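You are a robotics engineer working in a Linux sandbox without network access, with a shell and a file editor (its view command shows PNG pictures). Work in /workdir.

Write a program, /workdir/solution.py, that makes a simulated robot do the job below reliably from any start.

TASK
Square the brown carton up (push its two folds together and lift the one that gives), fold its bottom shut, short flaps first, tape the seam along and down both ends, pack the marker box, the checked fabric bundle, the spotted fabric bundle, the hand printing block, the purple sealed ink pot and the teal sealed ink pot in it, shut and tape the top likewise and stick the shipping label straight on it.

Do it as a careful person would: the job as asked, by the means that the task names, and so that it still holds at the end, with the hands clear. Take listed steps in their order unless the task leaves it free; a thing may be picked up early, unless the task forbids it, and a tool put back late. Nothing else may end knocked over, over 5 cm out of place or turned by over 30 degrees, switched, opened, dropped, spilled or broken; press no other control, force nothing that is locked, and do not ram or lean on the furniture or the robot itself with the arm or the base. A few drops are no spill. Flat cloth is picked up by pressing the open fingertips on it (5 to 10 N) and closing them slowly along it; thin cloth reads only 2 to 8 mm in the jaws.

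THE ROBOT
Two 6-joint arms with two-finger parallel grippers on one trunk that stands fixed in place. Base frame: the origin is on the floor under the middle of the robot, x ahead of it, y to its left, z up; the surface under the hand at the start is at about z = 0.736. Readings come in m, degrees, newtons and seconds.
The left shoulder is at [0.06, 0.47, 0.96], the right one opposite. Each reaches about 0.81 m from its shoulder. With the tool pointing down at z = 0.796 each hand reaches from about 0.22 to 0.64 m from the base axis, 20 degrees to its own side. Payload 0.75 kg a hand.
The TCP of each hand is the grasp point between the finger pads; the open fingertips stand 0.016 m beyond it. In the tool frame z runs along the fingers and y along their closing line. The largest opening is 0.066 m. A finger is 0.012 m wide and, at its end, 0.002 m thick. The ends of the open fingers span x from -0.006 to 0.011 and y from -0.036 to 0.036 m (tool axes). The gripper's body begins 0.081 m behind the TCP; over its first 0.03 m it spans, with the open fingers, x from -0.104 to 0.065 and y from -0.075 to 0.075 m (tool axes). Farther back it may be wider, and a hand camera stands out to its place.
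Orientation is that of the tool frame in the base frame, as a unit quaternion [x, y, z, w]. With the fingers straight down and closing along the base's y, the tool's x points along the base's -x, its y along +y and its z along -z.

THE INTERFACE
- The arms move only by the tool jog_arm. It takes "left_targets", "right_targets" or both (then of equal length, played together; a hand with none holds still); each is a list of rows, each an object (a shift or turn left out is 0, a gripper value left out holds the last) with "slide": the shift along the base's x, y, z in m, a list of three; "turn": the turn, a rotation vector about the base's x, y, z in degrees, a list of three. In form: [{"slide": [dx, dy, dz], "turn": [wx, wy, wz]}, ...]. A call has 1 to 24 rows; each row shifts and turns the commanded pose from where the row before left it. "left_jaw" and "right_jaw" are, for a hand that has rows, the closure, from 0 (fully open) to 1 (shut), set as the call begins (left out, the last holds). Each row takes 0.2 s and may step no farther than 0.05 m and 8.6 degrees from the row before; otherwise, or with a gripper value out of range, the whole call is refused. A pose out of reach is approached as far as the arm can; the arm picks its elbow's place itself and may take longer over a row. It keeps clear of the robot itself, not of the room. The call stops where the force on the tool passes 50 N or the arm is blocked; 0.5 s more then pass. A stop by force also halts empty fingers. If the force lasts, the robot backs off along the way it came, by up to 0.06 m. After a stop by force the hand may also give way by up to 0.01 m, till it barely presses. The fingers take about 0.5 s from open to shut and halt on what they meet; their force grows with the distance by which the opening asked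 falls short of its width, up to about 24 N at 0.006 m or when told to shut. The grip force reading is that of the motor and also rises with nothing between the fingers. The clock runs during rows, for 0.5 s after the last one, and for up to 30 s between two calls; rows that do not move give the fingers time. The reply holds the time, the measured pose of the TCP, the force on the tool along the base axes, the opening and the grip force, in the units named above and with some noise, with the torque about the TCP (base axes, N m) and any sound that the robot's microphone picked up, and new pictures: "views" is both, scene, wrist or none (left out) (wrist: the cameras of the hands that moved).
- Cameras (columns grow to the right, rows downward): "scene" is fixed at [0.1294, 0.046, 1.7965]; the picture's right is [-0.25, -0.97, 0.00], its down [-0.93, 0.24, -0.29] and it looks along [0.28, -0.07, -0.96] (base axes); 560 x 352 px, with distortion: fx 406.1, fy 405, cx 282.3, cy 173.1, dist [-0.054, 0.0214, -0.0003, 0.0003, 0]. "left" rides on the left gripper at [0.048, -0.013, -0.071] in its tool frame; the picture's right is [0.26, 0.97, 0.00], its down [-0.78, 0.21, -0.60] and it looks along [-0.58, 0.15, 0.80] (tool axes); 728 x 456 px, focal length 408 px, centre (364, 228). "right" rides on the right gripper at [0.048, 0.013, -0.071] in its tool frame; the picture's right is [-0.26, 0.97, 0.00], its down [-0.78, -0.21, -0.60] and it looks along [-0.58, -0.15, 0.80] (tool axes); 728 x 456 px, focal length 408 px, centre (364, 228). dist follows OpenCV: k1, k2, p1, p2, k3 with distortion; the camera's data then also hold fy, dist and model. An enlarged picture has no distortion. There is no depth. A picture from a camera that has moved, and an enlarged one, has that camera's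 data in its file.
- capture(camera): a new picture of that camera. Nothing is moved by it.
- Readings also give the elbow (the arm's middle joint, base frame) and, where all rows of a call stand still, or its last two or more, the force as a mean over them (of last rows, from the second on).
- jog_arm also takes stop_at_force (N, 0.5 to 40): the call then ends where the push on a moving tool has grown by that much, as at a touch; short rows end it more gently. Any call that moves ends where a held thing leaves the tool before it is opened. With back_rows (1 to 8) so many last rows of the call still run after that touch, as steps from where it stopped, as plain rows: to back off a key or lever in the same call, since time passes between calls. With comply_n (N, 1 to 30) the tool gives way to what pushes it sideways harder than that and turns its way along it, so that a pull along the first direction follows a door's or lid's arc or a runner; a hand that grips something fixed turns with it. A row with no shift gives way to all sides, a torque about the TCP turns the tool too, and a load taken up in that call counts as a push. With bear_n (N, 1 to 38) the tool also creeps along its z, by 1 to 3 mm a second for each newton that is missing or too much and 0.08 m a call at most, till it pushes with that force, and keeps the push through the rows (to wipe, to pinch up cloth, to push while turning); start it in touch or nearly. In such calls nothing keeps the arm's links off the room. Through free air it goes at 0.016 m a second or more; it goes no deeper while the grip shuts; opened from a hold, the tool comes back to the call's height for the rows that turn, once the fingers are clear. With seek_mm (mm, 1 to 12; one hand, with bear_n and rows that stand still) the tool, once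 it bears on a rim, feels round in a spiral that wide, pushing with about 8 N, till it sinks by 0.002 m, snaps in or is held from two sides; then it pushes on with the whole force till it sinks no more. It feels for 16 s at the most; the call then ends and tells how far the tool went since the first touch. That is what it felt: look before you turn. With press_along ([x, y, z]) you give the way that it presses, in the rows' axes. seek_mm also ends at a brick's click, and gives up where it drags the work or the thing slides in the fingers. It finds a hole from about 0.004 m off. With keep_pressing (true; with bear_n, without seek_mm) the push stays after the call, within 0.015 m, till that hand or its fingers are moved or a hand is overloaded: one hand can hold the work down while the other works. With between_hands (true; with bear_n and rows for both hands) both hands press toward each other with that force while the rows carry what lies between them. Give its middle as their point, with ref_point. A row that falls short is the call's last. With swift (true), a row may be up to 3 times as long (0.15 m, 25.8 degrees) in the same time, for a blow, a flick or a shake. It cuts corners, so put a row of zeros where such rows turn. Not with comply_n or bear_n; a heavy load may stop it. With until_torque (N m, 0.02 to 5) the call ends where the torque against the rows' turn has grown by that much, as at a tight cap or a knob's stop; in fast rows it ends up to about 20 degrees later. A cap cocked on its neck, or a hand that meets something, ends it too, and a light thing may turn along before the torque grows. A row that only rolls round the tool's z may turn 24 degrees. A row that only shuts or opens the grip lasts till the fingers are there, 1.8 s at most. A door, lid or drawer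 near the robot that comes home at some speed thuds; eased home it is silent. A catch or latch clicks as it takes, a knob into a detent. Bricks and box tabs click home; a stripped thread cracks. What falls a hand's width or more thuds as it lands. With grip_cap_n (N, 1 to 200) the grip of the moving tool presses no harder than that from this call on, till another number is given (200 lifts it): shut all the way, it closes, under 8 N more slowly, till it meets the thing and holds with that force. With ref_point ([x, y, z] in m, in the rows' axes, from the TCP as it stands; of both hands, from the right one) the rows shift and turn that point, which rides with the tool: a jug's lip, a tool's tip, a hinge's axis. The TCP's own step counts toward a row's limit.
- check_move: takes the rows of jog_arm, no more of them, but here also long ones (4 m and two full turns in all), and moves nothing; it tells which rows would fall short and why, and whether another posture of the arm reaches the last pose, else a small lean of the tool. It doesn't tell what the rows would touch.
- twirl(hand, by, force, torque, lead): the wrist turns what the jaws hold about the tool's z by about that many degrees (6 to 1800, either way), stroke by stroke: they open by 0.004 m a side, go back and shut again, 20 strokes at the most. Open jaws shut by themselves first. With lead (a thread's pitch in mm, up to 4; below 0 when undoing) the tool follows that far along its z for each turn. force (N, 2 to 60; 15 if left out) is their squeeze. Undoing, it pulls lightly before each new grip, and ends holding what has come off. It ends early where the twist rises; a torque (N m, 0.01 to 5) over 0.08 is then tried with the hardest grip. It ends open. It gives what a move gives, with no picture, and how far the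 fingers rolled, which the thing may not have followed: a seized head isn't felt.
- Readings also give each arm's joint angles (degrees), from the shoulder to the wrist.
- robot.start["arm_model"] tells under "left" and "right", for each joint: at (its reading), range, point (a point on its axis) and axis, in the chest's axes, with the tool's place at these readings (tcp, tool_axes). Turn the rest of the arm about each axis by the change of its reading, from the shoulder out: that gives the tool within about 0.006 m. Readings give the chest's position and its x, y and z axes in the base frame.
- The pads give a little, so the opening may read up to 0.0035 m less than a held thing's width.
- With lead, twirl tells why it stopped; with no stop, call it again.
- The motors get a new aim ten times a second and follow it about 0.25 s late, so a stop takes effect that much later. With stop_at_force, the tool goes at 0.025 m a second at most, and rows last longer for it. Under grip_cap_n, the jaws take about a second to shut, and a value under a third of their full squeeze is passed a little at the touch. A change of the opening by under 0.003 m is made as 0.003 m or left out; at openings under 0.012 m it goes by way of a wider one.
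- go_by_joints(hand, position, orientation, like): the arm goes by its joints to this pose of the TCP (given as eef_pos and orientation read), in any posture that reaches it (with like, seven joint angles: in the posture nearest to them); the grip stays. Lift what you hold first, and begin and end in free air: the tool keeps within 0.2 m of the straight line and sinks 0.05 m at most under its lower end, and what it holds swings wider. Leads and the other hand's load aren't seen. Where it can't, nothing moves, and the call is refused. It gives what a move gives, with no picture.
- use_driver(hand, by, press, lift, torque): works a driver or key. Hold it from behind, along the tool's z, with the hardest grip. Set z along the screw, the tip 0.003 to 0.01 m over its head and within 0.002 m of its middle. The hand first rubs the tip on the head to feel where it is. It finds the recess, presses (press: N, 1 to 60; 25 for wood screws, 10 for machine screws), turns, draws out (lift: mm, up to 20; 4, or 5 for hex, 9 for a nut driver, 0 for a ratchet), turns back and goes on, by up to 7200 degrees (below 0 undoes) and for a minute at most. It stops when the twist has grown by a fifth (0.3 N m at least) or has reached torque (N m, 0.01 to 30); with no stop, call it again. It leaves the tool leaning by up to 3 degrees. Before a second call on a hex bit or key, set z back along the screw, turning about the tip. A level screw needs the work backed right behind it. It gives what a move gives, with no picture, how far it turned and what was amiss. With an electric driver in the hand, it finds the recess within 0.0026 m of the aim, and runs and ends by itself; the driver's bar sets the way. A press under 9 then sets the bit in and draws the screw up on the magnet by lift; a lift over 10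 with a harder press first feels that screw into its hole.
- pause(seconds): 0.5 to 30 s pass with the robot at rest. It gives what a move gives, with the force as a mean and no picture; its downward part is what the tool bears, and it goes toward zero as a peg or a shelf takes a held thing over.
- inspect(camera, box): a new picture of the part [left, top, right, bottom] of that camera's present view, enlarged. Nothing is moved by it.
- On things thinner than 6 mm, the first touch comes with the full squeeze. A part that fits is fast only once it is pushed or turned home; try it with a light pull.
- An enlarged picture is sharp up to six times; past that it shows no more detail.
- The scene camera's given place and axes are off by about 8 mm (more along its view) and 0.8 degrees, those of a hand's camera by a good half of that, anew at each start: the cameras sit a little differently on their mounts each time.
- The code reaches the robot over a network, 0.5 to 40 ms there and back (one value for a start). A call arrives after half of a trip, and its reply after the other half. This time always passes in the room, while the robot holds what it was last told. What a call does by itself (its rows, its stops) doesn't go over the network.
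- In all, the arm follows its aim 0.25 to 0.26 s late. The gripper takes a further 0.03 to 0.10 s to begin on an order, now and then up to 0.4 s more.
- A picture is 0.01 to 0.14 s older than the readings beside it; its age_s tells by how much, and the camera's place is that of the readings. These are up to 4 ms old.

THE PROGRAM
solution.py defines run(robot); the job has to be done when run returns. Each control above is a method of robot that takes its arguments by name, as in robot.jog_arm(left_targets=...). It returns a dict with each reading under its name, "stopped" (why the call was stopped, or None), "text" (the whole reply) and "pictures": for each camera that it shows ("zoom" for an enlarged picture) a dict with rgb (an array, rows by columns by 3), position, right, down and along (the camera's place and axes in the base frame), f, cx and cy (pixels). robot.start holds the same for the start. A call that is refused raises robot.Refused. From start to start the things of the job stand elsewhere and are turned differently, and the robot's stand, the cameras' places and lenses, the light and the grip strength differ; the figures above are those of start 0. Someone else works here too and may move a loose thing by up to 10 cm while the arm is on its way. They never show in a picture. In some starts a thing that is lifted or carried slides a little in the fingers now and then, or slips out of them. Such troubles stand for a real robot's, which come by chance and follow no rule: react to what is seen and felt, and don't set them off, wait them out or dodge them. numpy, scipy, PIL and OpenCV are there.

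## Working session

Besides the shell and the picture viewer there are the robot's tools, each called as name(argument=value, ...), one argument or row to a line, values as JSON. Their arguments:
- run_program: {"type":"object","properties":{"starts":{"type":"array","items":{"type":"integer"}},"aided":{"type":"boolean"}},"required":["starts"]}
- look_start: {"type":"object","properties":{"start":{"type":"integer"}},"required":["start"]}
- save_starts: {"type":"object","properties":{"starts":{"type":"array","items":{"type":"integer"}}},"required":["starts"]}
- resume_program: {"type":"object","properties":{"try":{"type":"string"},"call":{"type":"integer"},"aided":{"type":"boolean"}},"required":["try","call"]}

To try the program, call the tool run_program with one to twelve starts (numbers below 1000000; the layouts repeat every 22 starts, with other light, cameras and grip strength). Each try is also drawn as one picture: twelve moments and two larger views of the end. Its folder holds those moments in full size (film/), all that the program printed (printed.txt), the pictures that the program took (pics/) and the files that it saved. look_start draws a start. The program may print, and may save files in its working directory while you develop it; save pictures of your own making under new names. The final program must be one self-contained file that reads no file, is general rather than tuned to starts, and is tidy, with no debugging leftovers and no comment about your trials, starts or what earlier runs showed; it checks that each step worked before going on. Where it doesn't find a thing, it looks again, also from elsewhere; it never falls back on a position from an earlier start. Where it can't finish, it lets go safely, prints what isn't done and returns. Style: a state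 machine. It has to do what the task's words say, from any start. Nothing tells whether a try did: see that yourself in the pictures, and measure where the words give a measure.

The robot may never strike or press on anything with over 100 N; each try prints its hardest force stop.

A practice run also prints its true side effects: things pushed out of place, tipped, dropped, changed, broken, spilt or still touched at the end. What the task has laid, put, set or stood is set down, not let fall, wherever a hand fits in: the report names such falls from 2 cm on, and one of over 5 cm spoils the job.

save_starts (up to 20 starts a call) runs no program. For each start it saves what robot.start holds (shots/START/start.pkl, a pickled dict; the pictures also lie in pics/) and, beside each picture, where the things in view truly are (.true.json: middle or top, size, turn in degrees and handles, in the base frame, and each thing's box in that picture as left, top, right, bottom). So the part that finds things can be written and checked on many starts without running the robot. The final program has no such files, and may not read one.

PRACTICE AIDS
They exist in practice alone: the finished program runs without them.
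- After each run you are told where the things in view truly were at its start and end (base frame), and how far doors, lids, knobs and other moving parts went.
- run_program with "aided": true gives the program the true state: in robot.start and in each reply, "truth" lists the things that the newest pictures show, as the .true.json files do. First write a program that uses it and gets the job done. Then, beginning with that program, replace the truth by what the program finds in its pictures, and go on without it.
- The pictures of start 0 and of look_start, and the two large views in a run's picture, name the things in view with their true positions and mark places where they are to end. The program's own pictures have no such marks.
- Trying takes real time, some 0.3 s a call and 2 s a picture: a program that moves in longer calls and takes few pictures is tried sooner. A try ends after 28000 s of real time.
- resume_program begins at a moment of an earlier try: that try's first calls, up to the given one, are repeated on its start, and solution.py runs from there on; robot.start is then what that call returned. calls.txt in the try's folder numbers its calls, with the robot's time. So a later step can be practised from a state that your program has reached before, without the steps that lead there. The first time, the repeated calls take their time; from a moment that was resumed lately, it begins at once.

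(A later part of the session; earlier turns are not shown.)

View /workdir/tmp/m.png

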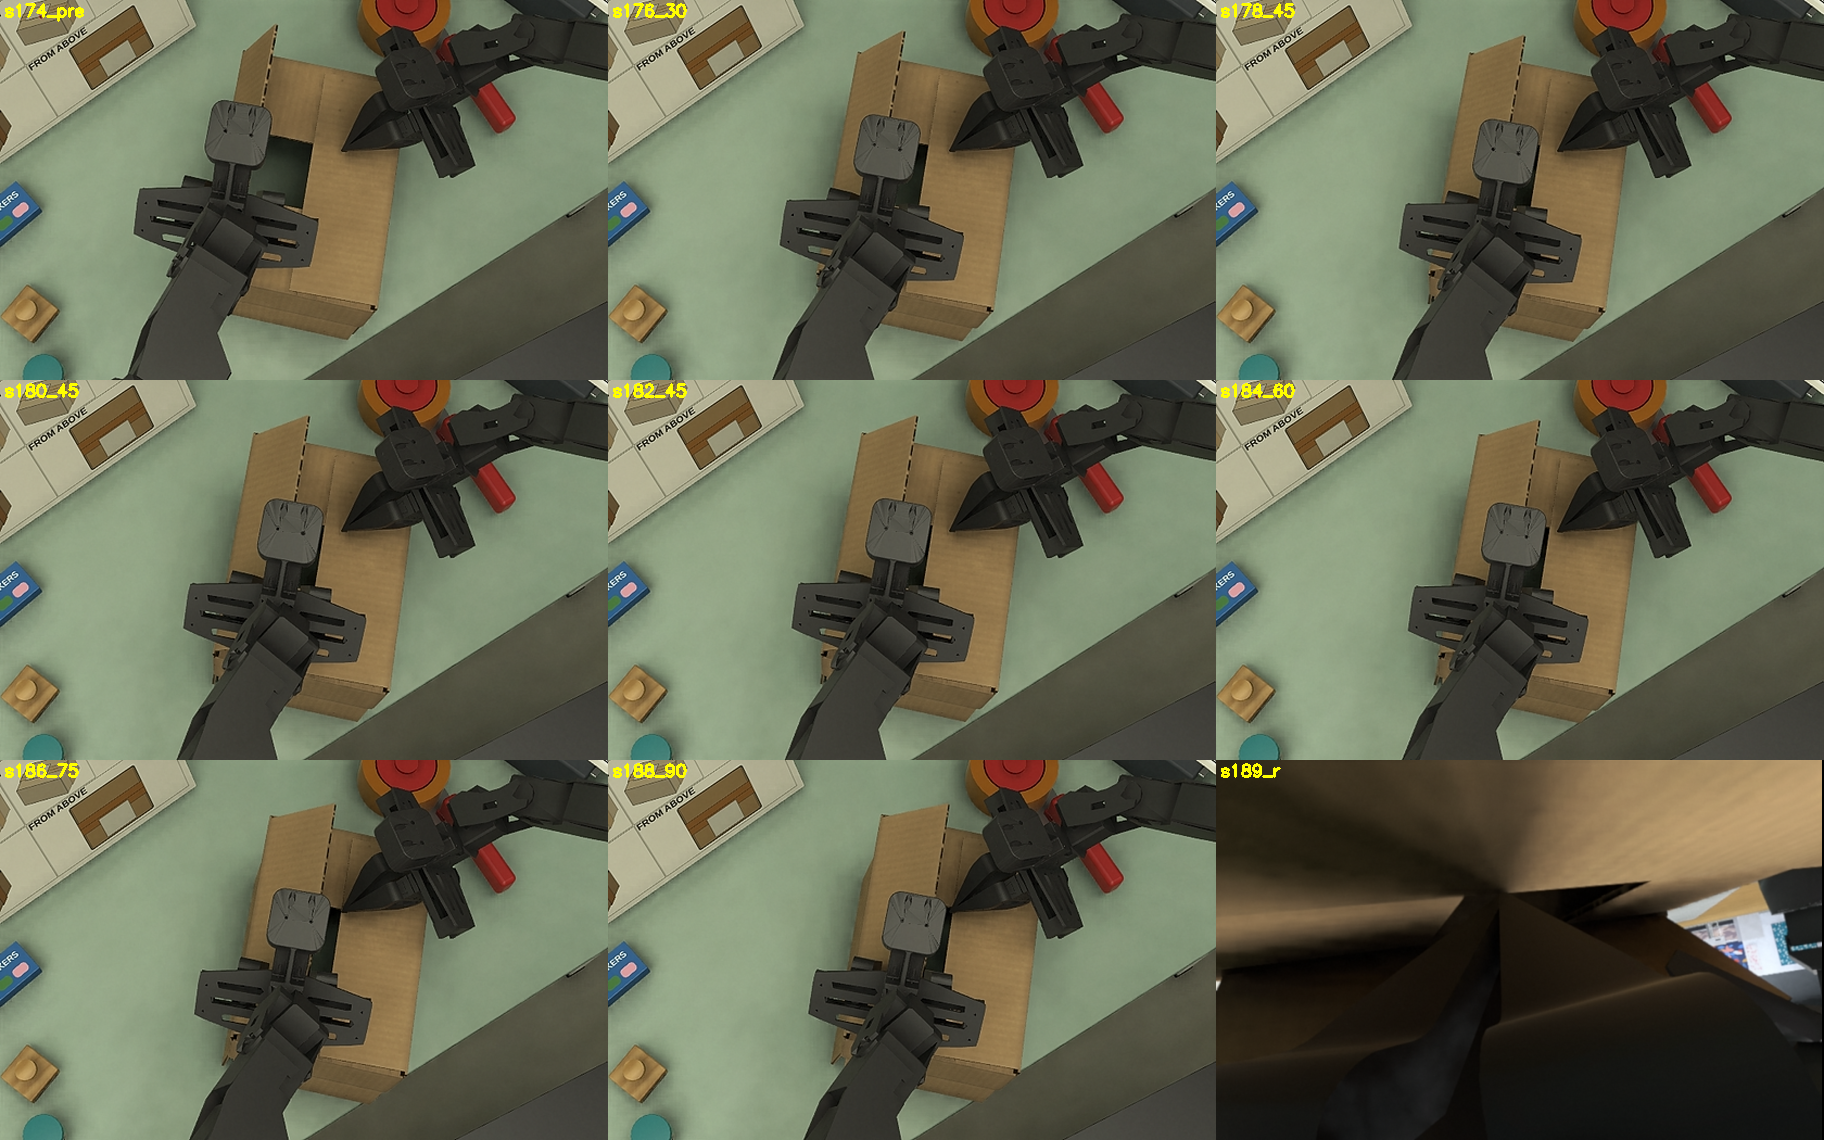

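```bash
cd /workdir && wc -l src/*.py && cat src/10_geometry.py src/20_rig.py
```

```text
  225 src/10_geometry.py
  326 src/20_rig.py
  164 src/30_calibration.py
  124 src/40_sight.py
   76 src/45_things.py
  160 src/50_carton.py
  832 src/60_job.py
 1907 total
"""Erect, pack, tape and label a carton with two arms."""

import itertools
import math
from collections import Counter, namedtuple
from functools import cached_property

import cv2
import numpy as np
from scipy import optimize, sparse
from scipy.spatial.transform import Rotation


class Trouble(Exception):
    """A step did not work."""


# ---------------------------------------------------------------- geometry
# Lengths are in metres and angles in degrees.

X, Y, UP = np.eye(3)


def vec(*values):
    return np.array(values, float)


def norm(v):
    return float(np.linalg.norm(v))


def unit(v):
    return np.asarray(v, float) / norm(v)


def sin(angle):
    return math.sin(math.radians(angle))


def cos(angle):
    return math.cos(math.radians(angle))


def atan2(y, x):
    return math.degrees(math.atan2(y, x))


def wrap(angle, period=360.0):
    return (angle + period / 2) % period - period / 2


def heading(angle):
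    return vec(cos(angle), sin(angle), 0)


def bearing(v):
    return atan2(v[1], v[0])


def level(v):
    return vec(v[0], v[1], 0)


def rot(axis, angle):
    x, y, z = unit(axis)
    cross = np.array([[0, -z, y], [z, 0, -x], [-y, x, 0]])
    return np.eye(3) + sin(angle) * cross + (1 - cos(angle)) * cross @ cross


def turned(turn):
    return Rotation.from_rotvec(turn, degrees=True).as_matrix()


def turn_of(axes):
    return Rotation.from_matrix(axes).as_rotvec(degrees=True)


def frame(z, y):
    """Axes with the given z, and a y as near to the given one as may be."""
    z = unit(z)
    y = unit(y - z * (y @ z))
    return np.column_stack([np.cross(y, z), y, z])


def pitched(direction, tilt):
    """Tool axes that lean from straight down toward a level direction, with the jaws closing across it."""
    return frame(direction * sin(tilt) - UP * cos(tilt), np.cross(UP, direction))


class Pose(namedtuple("Pose", "p R")):
    """A place and a set of axes."""

    @property
    def yaw(self):
        return bearing(self.R[:, 0])

    def at(self, *local):
        return self.p + self.R @ vec(*local)

    def points(self, local):
        return self.p + np.asarray(local) @ self.R.T

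    def local(self, points):
        return (np.asarray(points) - self.p) @ self.R

    def then(self, other):
        return Pose(self.p + self.R @ other.p, self.R @ other.R)

    def inverse(self):
        return Pose(-self.R.T @ self.p, self.R.T)

    def moved(self, shift):
        return Pose(self.p + shift, self.R)

    def swung(self, point, axis, angle):
        R = rot(axis, angle)
        return Pose(point + R @ (self.p - point), R @ self.R)

    def toward(self, other, share):
        return Pose(self.p + share * (other.p - self.p), turned(share * turn_of(other.R @ self.R.T)) @ self.R)


def placed(x, y, z, yaw):
    return Pose(vec(x, y, z), rot(UP, yaw))


TIP, RAIL = vec(0.0025, 0, 0.016), vec(0, 0, -0.086)
WIDE, SHUT = 0.066, 0.0
WAYS = np.array([heading(angle) * cos(rise) + UP * sin(rise) for angle in range(0, 360, 5) for rise in (0, 35)] + [UP])


def tip_at(point, axes, aside=0.0):
    """The tool pose that brings the fingers' end to a place; `aside` picks a point on their closing line."""
    return Pose(point - axes @ (TIP + aside * Y), axes)


def hand_points(opening):
    """Points all over a hand's surface, in its tool frame."""
    points = []
    for side, back in itertools.product((1, -1), np.linspace(0, 0.09, 10)):
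        wide, thick = np.interp(back, [0, 0.065], [0.006, 0.027]), np.interp(back, [0, 0.06], [0.002, 0.027])
        points += [(TIP[0] + x, side * (opening / 2 + y), back) for x in (-wide, 0, wide) for y in (0, thick)]
    points += itertools.product((-0.018, 0.018), np.linspace(-0.075, 0.075, 11), (0.09, 0.114))
    for x, back in ((0.04, 0.086), (0.064, 0.086), (0.064, 0.108), (-0.05, 0.11), (-0.078, 0.11), (-0.106, 0.112), (-0.115, 0.133)):
        points += [(x, y, back) for y in (-0.024, 0, 0.024)]
    return np.array(points) * vec(1, 1, -1) + TIP * UP


def clearance(points, pieces):
    """About how far the points keep from the nearest of some convex pieces that stand on the table."""
    extents = points @ WAYS.T
    return float(min((extents - (piece @ WAYS.T).max(0)).max(1).min() for piece in pieces))


# -------------------------------------------------------------- kinematics
# Joint vectors leave out the fixed third joint. `side` is 1 for the left arm and -1 for the right.

JOINT_RANGE = np.array([[-175, 175], [-104, 70], [2, 178], [-175, 175], [-105, 126], [-175, 175]], float)
UPPER_ARM, FOREARM, HAND = vec(0.06, 0, 0.3), 0.3, 0.1997


def shoulder(side):
    return vec(0.06, 0.47 * side, 0.96)


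def linkage(side, q):
    """The tool pose, and each joint's axis and a point on it."""
    waist = rot(UP, -side * q[0])
    upper = waist @ rot(Y, q[1])
    fore = upper @ rot(Y, q[2])
    rolled = fore @ rot(UP, -side * q[3])
    tool = rolled @ rot(Y, q[4]) @ rot(UP, -side * q[5])
    elbow = shoulder(side) + upper @ UPPER_ARM
    wrist = elbow + fore[:, 2] * FOREARM
    axes = np.array([-side * UP, waist[:, 1], waist[:, 1], -side * fore[:, 2], rolled[:, 1], -side * tool[:, 2]])
    points = np.array([shoulder(side), shoulder(side), elbow, wrist, wrist, wrist])
    return Pose(wrist + tool[:, 2] * HAND, tool), axes, points


def tool_pose(side, q):
    return linkage(side, q)[0]


def joints_for(side, pose, near=None):
    """Joint angles for a tool pose, and how far they stay inside their ranges (negative out of reach)."""
    d = pose.at(0, 0, -HAND) - shoulder(side)
    a, b = norm(UPPER_ARM), FOREARM
    c = min(max(norm(d), 0.02), a + b - 1e-6)
    crank = atan2(UPPER_ARM[0], UPPER_ARM[2])
    lift = atan2(norm(d[:2]), d[2]) - math.degrees(math.acos((a * a + c * c - b * b) / (2 * a * c))) - crank
    bend = 180 - math.degrees(math.acos((a * a + b * b - c * c) / (2 * a * b))) + crank
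    W = (rot(UP, bearing(d)) @ rot(Y, lift + bend)).T @ pose.R
    q = vec(-side * bearing(d), lift, bend, -side * atan2(W[1, 2], W[0, 2]),
            atan2(norm(W[:2, 2]), W[2, 2]), -side * atan2(W[2, 1], -W[2, 0]))
    if near is not None:
        flipped = q * vec(1, 1, 1, 1, -1, 1) + vec(0, 0, 0, 180, 0, 180)
        q = min((near + wrap(option - near) for option in (q, flipped)), key=lambda o: np.abs(o - near).sum())
    margin = min((q - JOINT_RANGE[:, 0]).min(), (JOINT_RANGE[:, 1] - q).min())
    return q, float(min(margin, 1000 * (a + b - norm(d))))


def posture(side, pose, bend=1):
    """Joint angles for a tool pose, with the wrist bent down (1) or up (-1)."""
    q = joints_for(side, pose)[0]
    if bend < 0:
        q = wrap(q * vec(1, 1, 1, 1, -1, 1) + vec(0, 0, 0, 180, 0, 180))
    return q


def ease(q):
    """How far a posture stays from the joints' ends, from a stretched elbow and from a straight wrist."""
    return float(min((q - JOINT_RANGE[:, 0]).min() - 8, (JOINT_RANGE[:, 1] - q).min() - 8, q[2] - 42, abs(q[4]) - 12))


def weight_torques(side, q):
    """The torques (N m) with which the arm's own weight loads its joints."""
    tool, axes, points = linkage(side, q)
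    base, elbow, wrist = points[1:4]
    masses = ((1, 0.8, base + 0.63 * (elbow - base)), (2, 0.33, elbow + 0.37 * (wrist - elbow)),
              (3, 0.42, elbow + 0.83 * (wrist - elbow)), (4, 0.12, tool.at(0, 0, -0.153)),
              (5, 0.55, tool.at(-0.012, 0, -0.1)))
    torques = np.zeros(6)
    for joint, mass, centre in masses:
        torques[:joint + 1] += (np.cross(centre - points, -9.81 * mass * UP) * axes).sum(1)[:joint + 1]
    return torques


# ----------------------------------------------------------------- cameras

# Colours are log(red / green) and log(blue / green), less the same of the table's top.
PALETTE = {"table": (0, 0), "grey": (0.13, 0.1), "card": (0.34, -0.2), "tape": (0.55, -0.8), "red": (1.1, 0),
           "blue": (-0.47, 0.58), "teal": (-0.5, 0.16), "purple": (0.38, 0.62), "pink": (0.42, 0.25),
           "green": (-0.3, -0.3), "lilac": (0.22, 0.35)}


class View:
    """A picture, the pose of its camera (axes: right, down, along) and how the table looks to that camera."""

    def __init__(self, picture, pose, tint=None):
        self.rgb, self.pose, self.tint = picture["rgb"], pose, tint
        self.f = vec(picture["f"], picture.get("fy") or picture["f"])
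        self.centre = vec(picture["cx"], picture["cy"]) - 0.5
        self.dist = picture.get("dist")

    def project(self, points):
        d = self.pose.local(points)
        xy = d[..., :2] / np.maximum(d[..., 2:], 1e-3)
        if self.dist is not None:
            r2 = (xy ** 2).sum(-1, keepdims=True)
            xy = xy * (1 + r2 * (self.dist[0] + r2 * self.dist[1]))
        return self.centre + self.f * xy

    def rays(self, pixels):
        xy = (np.asarray(pixels, float) - self.centre) / self.f
        if self.dist is not None:
            r2 = (xy ** 2).sum(-1, keepdims=True)
            xy = xy / (1 + r2 * (self.dist[0] + r2 * self.dist[1]))
        return np.concatenate([xy, np.ones_like(xy[..., :1])], -1) @ self.pose.R.T

    def at_height(self, pixels, z):
        rays = self.rays(pixels)
        return self.pose.p + rays * ((z - self.pose.p[2]) / rays[..., 2:])

    def shows(self, pixels, border=2):
        rows, columns = self.rgb.shape[:2]
        return ((pixels >= border) & (pixels <= vec(columns, rows) - 1 - border)).all(-1)

    @cached_property
    def shades(self):
        """Each pixel's two colour numbers and its log brightness."""
        red, green, blue = cv2.split(np.log(cv2.GaussianBlur(np.float32(self.rgb), (0, 0), 0.8) + 4))
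        return np.dstack([red - green, blue - green, green])

    @cached_property
    def colours(self):
        shades = self.shades - self.tint
        nearest = np.argmin([((shades[..., :2] - colour) ** 2).sum(-1) for colour in PALETTE.values()], axis=0)
        colours = {name: nearest == index for index, name in enumerate(PALETTE)}
        colours["table"] &= shades[..., 2] > -0.8
        paper = np.uint8(colours["grey"] & (shades[..., 2] > 0))
        colours["white"] = cv2.morphologyEx(paper, cv2.MORPH_CLOSE, np.ones((7, 7), np.uint8)) > 0
        return colours

    def painted(self, *names):
        return np.any([self.colours[name] for name in names], axis=0)

    def evidence(self, colours):
        return np.float32(self.painted(*colours)) - np.float32(self.painted("table"))


def stated_pose(picture):
    u, _, vt = np.linalg.svd(np.column_stack([picture["right"], picture["down"], picture["along"]]))
    return Pose(np.array(picture["position"], float), u @ vt)


def scene_camera(stated, error):
    return Pose(stated.p + error[:3], turned(error[3:]) @ stated.R)


def hand_camera(side, q, stated, error):
    """Where a hand's camera truly is; `error` holds the joints' zero errors and the shift and turn of its mount."""
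    on_tool = tool_pose(side, q).inverse().then(stated)
    return tool_pose(side, q + error[:6]).then(Pose(on_tool.p + error[6:9], turned(error[9:]) @ on_tool.R))


# -------------------------------------------------------------------- arms

class Arm:
    """One arm: its readings, corrected to true poses, and what it has been told."""

    SAG = vec(0, 0.22, -0.17, 0, 0, 0), vec(0, 0.146, 0.162, 0.69, 0.16, 0.66)
    FRICTION = vec(0.1, 0.2, 0.16, 0.1, 0.2, 0.19), vec(0, 0.083, 0.079, 0.2, 0.064, 0)
    STIFFNESS = vec(73, 220, 260, 57, 100, 9.5)

    def __init__(self, name, side):
        self.name, self.side = name, side
        self.error = np.zeros(12)
        self.push_point, self.jaw = TIP, WIDE
        self.reading = self.read_q = self.opening = self.tint = self.table = None
        self.aim = self.goal_q = self.push = self.twist = self.trim = self.strain = self.driven = None

    def read(self, reply):
        name = self.name
        self.reading = Pose(np.array(reply[name + "_eef_pos"], float),
                            Rotation.from_quat(reply[name + "_orientation"]).as_matrix())
        coarse = np.delete(reply[name + "_joint angles"], 2)
        fine = joints_for(self.side, self.reading, coarse)[0]
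        self.read_q = fine if abs(coarse[4]) > 8 else np.r_[fine[:3], coarse[3:]]
        self.opening = reply[name + "_opening"]

    @property
    def q(self):
        return self.read_q + self.error[:6]

    @property
    def pose(self):
        return tool_pose(self.side, self.q)

    @property
    def goal(self):
        return tool_pose(self.side, self.goal_q)

    @property
    def holds(self):
        return self.jaw == SHUT and self.opening > 0.0012

    def rest(self):
        """Take note that the robot now aims at the pose where the arm stands."""
        self.aim, self.goal_q = self.reading, self.q
        self.strain = np.zeros(6)
        self.relax()

    def relax(self, push=(0, 0, 0)):
        """From the next move on, press with nothing but the given force."""
        self.push, self.twist, self.trim, self.driven = vec(*push), np.zeros(3), np.zeros(6), np.zeros(6)

    def correct(self, gain):
        """Trim the aim by what the joints now miss their goal."""
        miss = self.goal_q - self.q
        wanting = np.abs(miss) > vec(0.06, 0.08, 0.08, 0.25, 0.2, 0.4)
        self.trim = np.clip(self.trim + gain * miss * wanting, -3, 3)
        self.driven = np.where(wanting, np.sign(miss), self.driven)

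    def levers(self, q):
        tool, axes, points = linkage(self.side, q)
        return np.cross(axes, tool.at(*self.push_point) - points)

    def lag(self):
        return self.goal.at(*self.push_point) - self.pose.at(*self.push_point)

    def give(self, direction):
        """How far the hand yields along a direction for each newton."""
        return float(((self.levers(self.goal_q) @ direction) ** 2 / self.STIFFNESS).sum())

    def aims(self, track):
        """The poses to command so that the joints follow a track in spite of sag, friction and the push wanted."""
        torques = self.levers(track[-1]) @ self.push + linkage(self.side, track[-1])[1] @ self.twist
        strains = np.linspace(self.strain, self.trim + np.degrees(torques / self.STIFFNESS), len(track) + 1)
        aims = []
        for q, strain in zip(track, strains[1:]):
            self.driven = np.clip(self.driven + (q - self.goal_q) / 0.1, -1, 1)
            self.goal_q, self.strain = q, strain
            load = weight_torques(self.side, q)
            lead = (self.FRICTION[0] + self.FRICTION[1] * np.abs(load)) * self.driven - self.SAG[0] - self.SAG[1] * load
            aims.append(tool_pose(self.side, q - self.error[:6] + lead + strain))
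        return aims

    def row_to(self, aim):
        row = {"slide": (aim.p - self.aim.p).tolist(), "turn": turn_of(aim.R @ self.aim.R.T).tolist()}
        self.aim = aim
        return row


def steps_between(a, b, slide, turn):
    return math.ceil(max(norm(b.p - a.p) / slide, norm(turn_of(b.R @ a.R.T)) / turn, 1e-9))


def subdivided(paths, slide, turn):
    """Paths of equal length, given from their starts, in steps that are small enough and keep time."""
    steps = {arm: [] for arm in paths}
    for leg in range(1, len(next(iter(paths.values())))):
        count = max(steps_between(path[leg - 1], path[leg], slide, turn) for path in paths.values())
        for arm, path in paths.items():
            steps[arm] += [path[leg - 1].toward(path[leg], step / count) for step in range(1, count + 1)]
    return steps


def evened(tracks, most=7):
    """Joint tracks of equal length, given from their starts, with more steps where a joint would turn fast."""
    jumps = np.max([np.abs(np.diff(track, axis=0)).max(1) for track in tracks.values()], axis=0)
    return {arm: [q for a, b, jump in zip(track, track[1:], jumps) for q in np.linspace(a, b, int(jump / most) + 2)[1:]]
            for arm, track in tracks.items()}


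class Rig:
    """The robot, moved and seen in true coordinates."""

    ROW_TIME, MAX_ROWS, MAX_SLIDE, MAX_TURN = 0.2, 24, 0.049, 8.5

    def __init__(self, robot):
        self.robot = robot
        self.left, self.right = self.arms = Arm("left", 1), Arm("right", -1)
        self.scene_error, self.scene_tint = np.zeros(6), None
        self.scene_picture = robot.start["pictures"]["scene"]
        self.reply, self.sounds = None, Counter()
        self.note(robot.start)
        for arm in self.arms:
            arm.rest()

    def note(self, reply):
        self.sounds.update((reply.get("heard") or "").split(", "))
        if "left_eef_pos" in reply:
            self.reply = reply
            for arm in self.arms:
                arm.read(reply)

    def call(self, control, **arguments):
        try:
            reply = getattr(self.robot, control)(**arguments)
        except self.robot.Refused as refusal:
            raise Trouble(f"{control} was refused: {refusal}") from refusal
        self.note(reply)
        return reply

    def drive(self, arms, control, **arguments):
        """A call that moves arms. Where it is cut short, they are left aiming at where they stand."""
        try:
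            reply = self.call(control, **arguments)
            if reply["stopped"] or "out of reach" in reply["text"]:
                raise Trouble(reply["stopped"] or "a pose was out of reach")
        except Trouble:
            for arm in arms:
                arm.rest()
            raise

    def go_by_joints(self, arm, q):
        """Go to a posture through free air; afterwards the robot's aim is known exactly."""
        arm.aim = arm.aims([q])[0]
        self.drive([arm], "go_by_joints", hand=arm.name, position=arm.aim.p.tolist(), like=np.insert(q, 2, 0).tolist(),
                   orientation=Rotation.from_matrix(arm.aim.R).as_quat().tolist())

    def cross(self, arm, track, **options):
        """Play a joint track in free air; where the wrist passes through straight, only going by joints works."""
        track = np.vstack([arm.goal_q, track])
        bend = track[:, 4] * np.sign(track[-1, 4])
        if bend.min() < 0:
            before = max(np.flatnonzero(bend < -12), default=0)
            after = min(np.flatnonzero(bend > 12), default=len(track) - 1)
            self.play({arm: track[:before + 1]}, **options)
            self.go_by_joints(arm, track[after])
            track = track[after:]
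        self.play({arm: track}, **options)

    def play(self, tracks, jaws=None, **options):
        """Play joint tracks of equal length, a row for each entry; `jaws` gives openings."""
        for arm in tracks.keys() & (jaws or {}):
            arm.jaw, options[arm.name + "_jaw"] = jaws[arm], 1 - jaws[arm] / WIDE
        aims = subdivided({arm: [arm.aim] + arm.aims(track) for arm, track in tracks.items()},
                          self.MAX_SLIDE, self.MAX_TURN)
        length = len(next(iter(aims.values())))
        for part in np.array_split(np.arange(length), math.ceil(length / self.MAX_ROWS)):
            rows = {arm.name + "_targets": [arm.row_to(aims[arm][i]) for i in part] for arm in tracks}
            self.drive(tracks, "jog_arm", **rows, **options)

    def pace(self, speed):
        """The shift and the turn of a row at a speed."""
        return speed * self.ROW_TIME, float(np.clip(speed * self.ROW_TIME * 230, 2, 7))

    def move(self, paths, speed=0.15, **options):
        """Take each hand straight to a pose, or through a list of poses; all hands keep step."""
        paths = {arm: [arm.goal] + ([path] if isinstance(path, Pose) else list(path)) for arm, path in paths.items()}
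        tracks = {arm: [arm.goal_q] for arm in paths}
        for arm, poses in subdivided(paths, *self.pace(speed)).items():
            for pose in poses:
                q, margin = joints_for(arm.side, pose, tracks[arm][-1])
                if margin < 0:
                    raise Trouble(f"the {arm.name} hand cannot reach {np.round(pose.p, 2)}")
                tracks[arm].append(q)
        self.play(evened(tracks), **options)

    def swing(self, postures, speed=0.2, **options):
        """Take each arm to a posture by even turns of its joints."""
        rows = 1
        for arm, q in postures.items():
            if (q < JOINT_RANGE[:, 0]).any() or (q > JOINT_RANGE[:, 1]).any() or q[2] < 20:
                raise Trouble(f"the {arm.name} arm cannot take the posture {np.round(q)}")
            if q[4] * arm.goal_q[4] < 0:
                straight = arm.goal_q + (q - arm.goal_q) * arm.goal_q[4] / (arm.goal_q[4] - q[4])
                bent = vec(0, 0, 0, 0, math.copysign(12, q[4]), 0)
                self.swing({arm: straight - bent}, speed, **options)
                self.go_by_joints(arm, straight + bent)
            way = {arm: [tool_pose(arm.side, q) for q in np.linspace(arm.goal_q, q, 3)]}
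            rows = max(rows, len(subdivided(way, *self.pace(speed))[arm]), math.ceil(np.abs(q - arm.goal_q).max() / 8))
        self.play({arm: np.linspace(arm.goal_q, q, rows + 1)[1:] for arm, q in postures.items()}, **options)

    def hold(self, *arms, rows=1, **options):
        self.play({arm: [arm.goal_q] * rows for arm in arms}, **options)

    def grip(self, openings, **options):
        self.hold(*openings, rows=3, jaws=openings, **options)

    def settle(self, *arms, within=0.0012, tries=3, gain=0.85):
        """Trim the aim of hands that stand in free air until they are where they were sent."""
        for _ in range(tries):
            off = [arm for arm in arms if norm(arm.lag()) > within]
            if not off:
                return
            for arm in off:
                arm.correct(gain)
            self.hold(*off)

    def view_of(self, picture, arm=None):
        stated = stated_pose(picture)
        if arm is None:
            return View(picture, scene_camera(stated, self.scene_error), self.scene_tint)
        return View(picture, hand_camera(arm.side, arm.read_q, stated, arm.error), arm.tint)

    def look(self, arm):
        return self.view_of(self.call("capture", camera=arm.name)["pictures"][arm.name], arm)

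    def enlarge(self, centre, radius):
        """The scene camera's picture of what lies within a radius of a point, as the robot gives it."""
        whole = self.view_of(self.scene_picture)
        size = vec(*whole.rgb.shape[1::-1])
        half = np.minimum(whole.f[0] * radius / norm(centre - whole.pose.p) * size / size[1], size / 2)
        middle = np.clip(whole.project(centre), half, size - half)
        box = [int(round(v)) for v in (*(middle - half), *(middle + half))]
        return self.call("inspect", camera="scene", box=box)["pictures"]["zoom"]

    def overlook(self, centre, radius):
        return self.view_of(self.enlarge(centre, radius))
```

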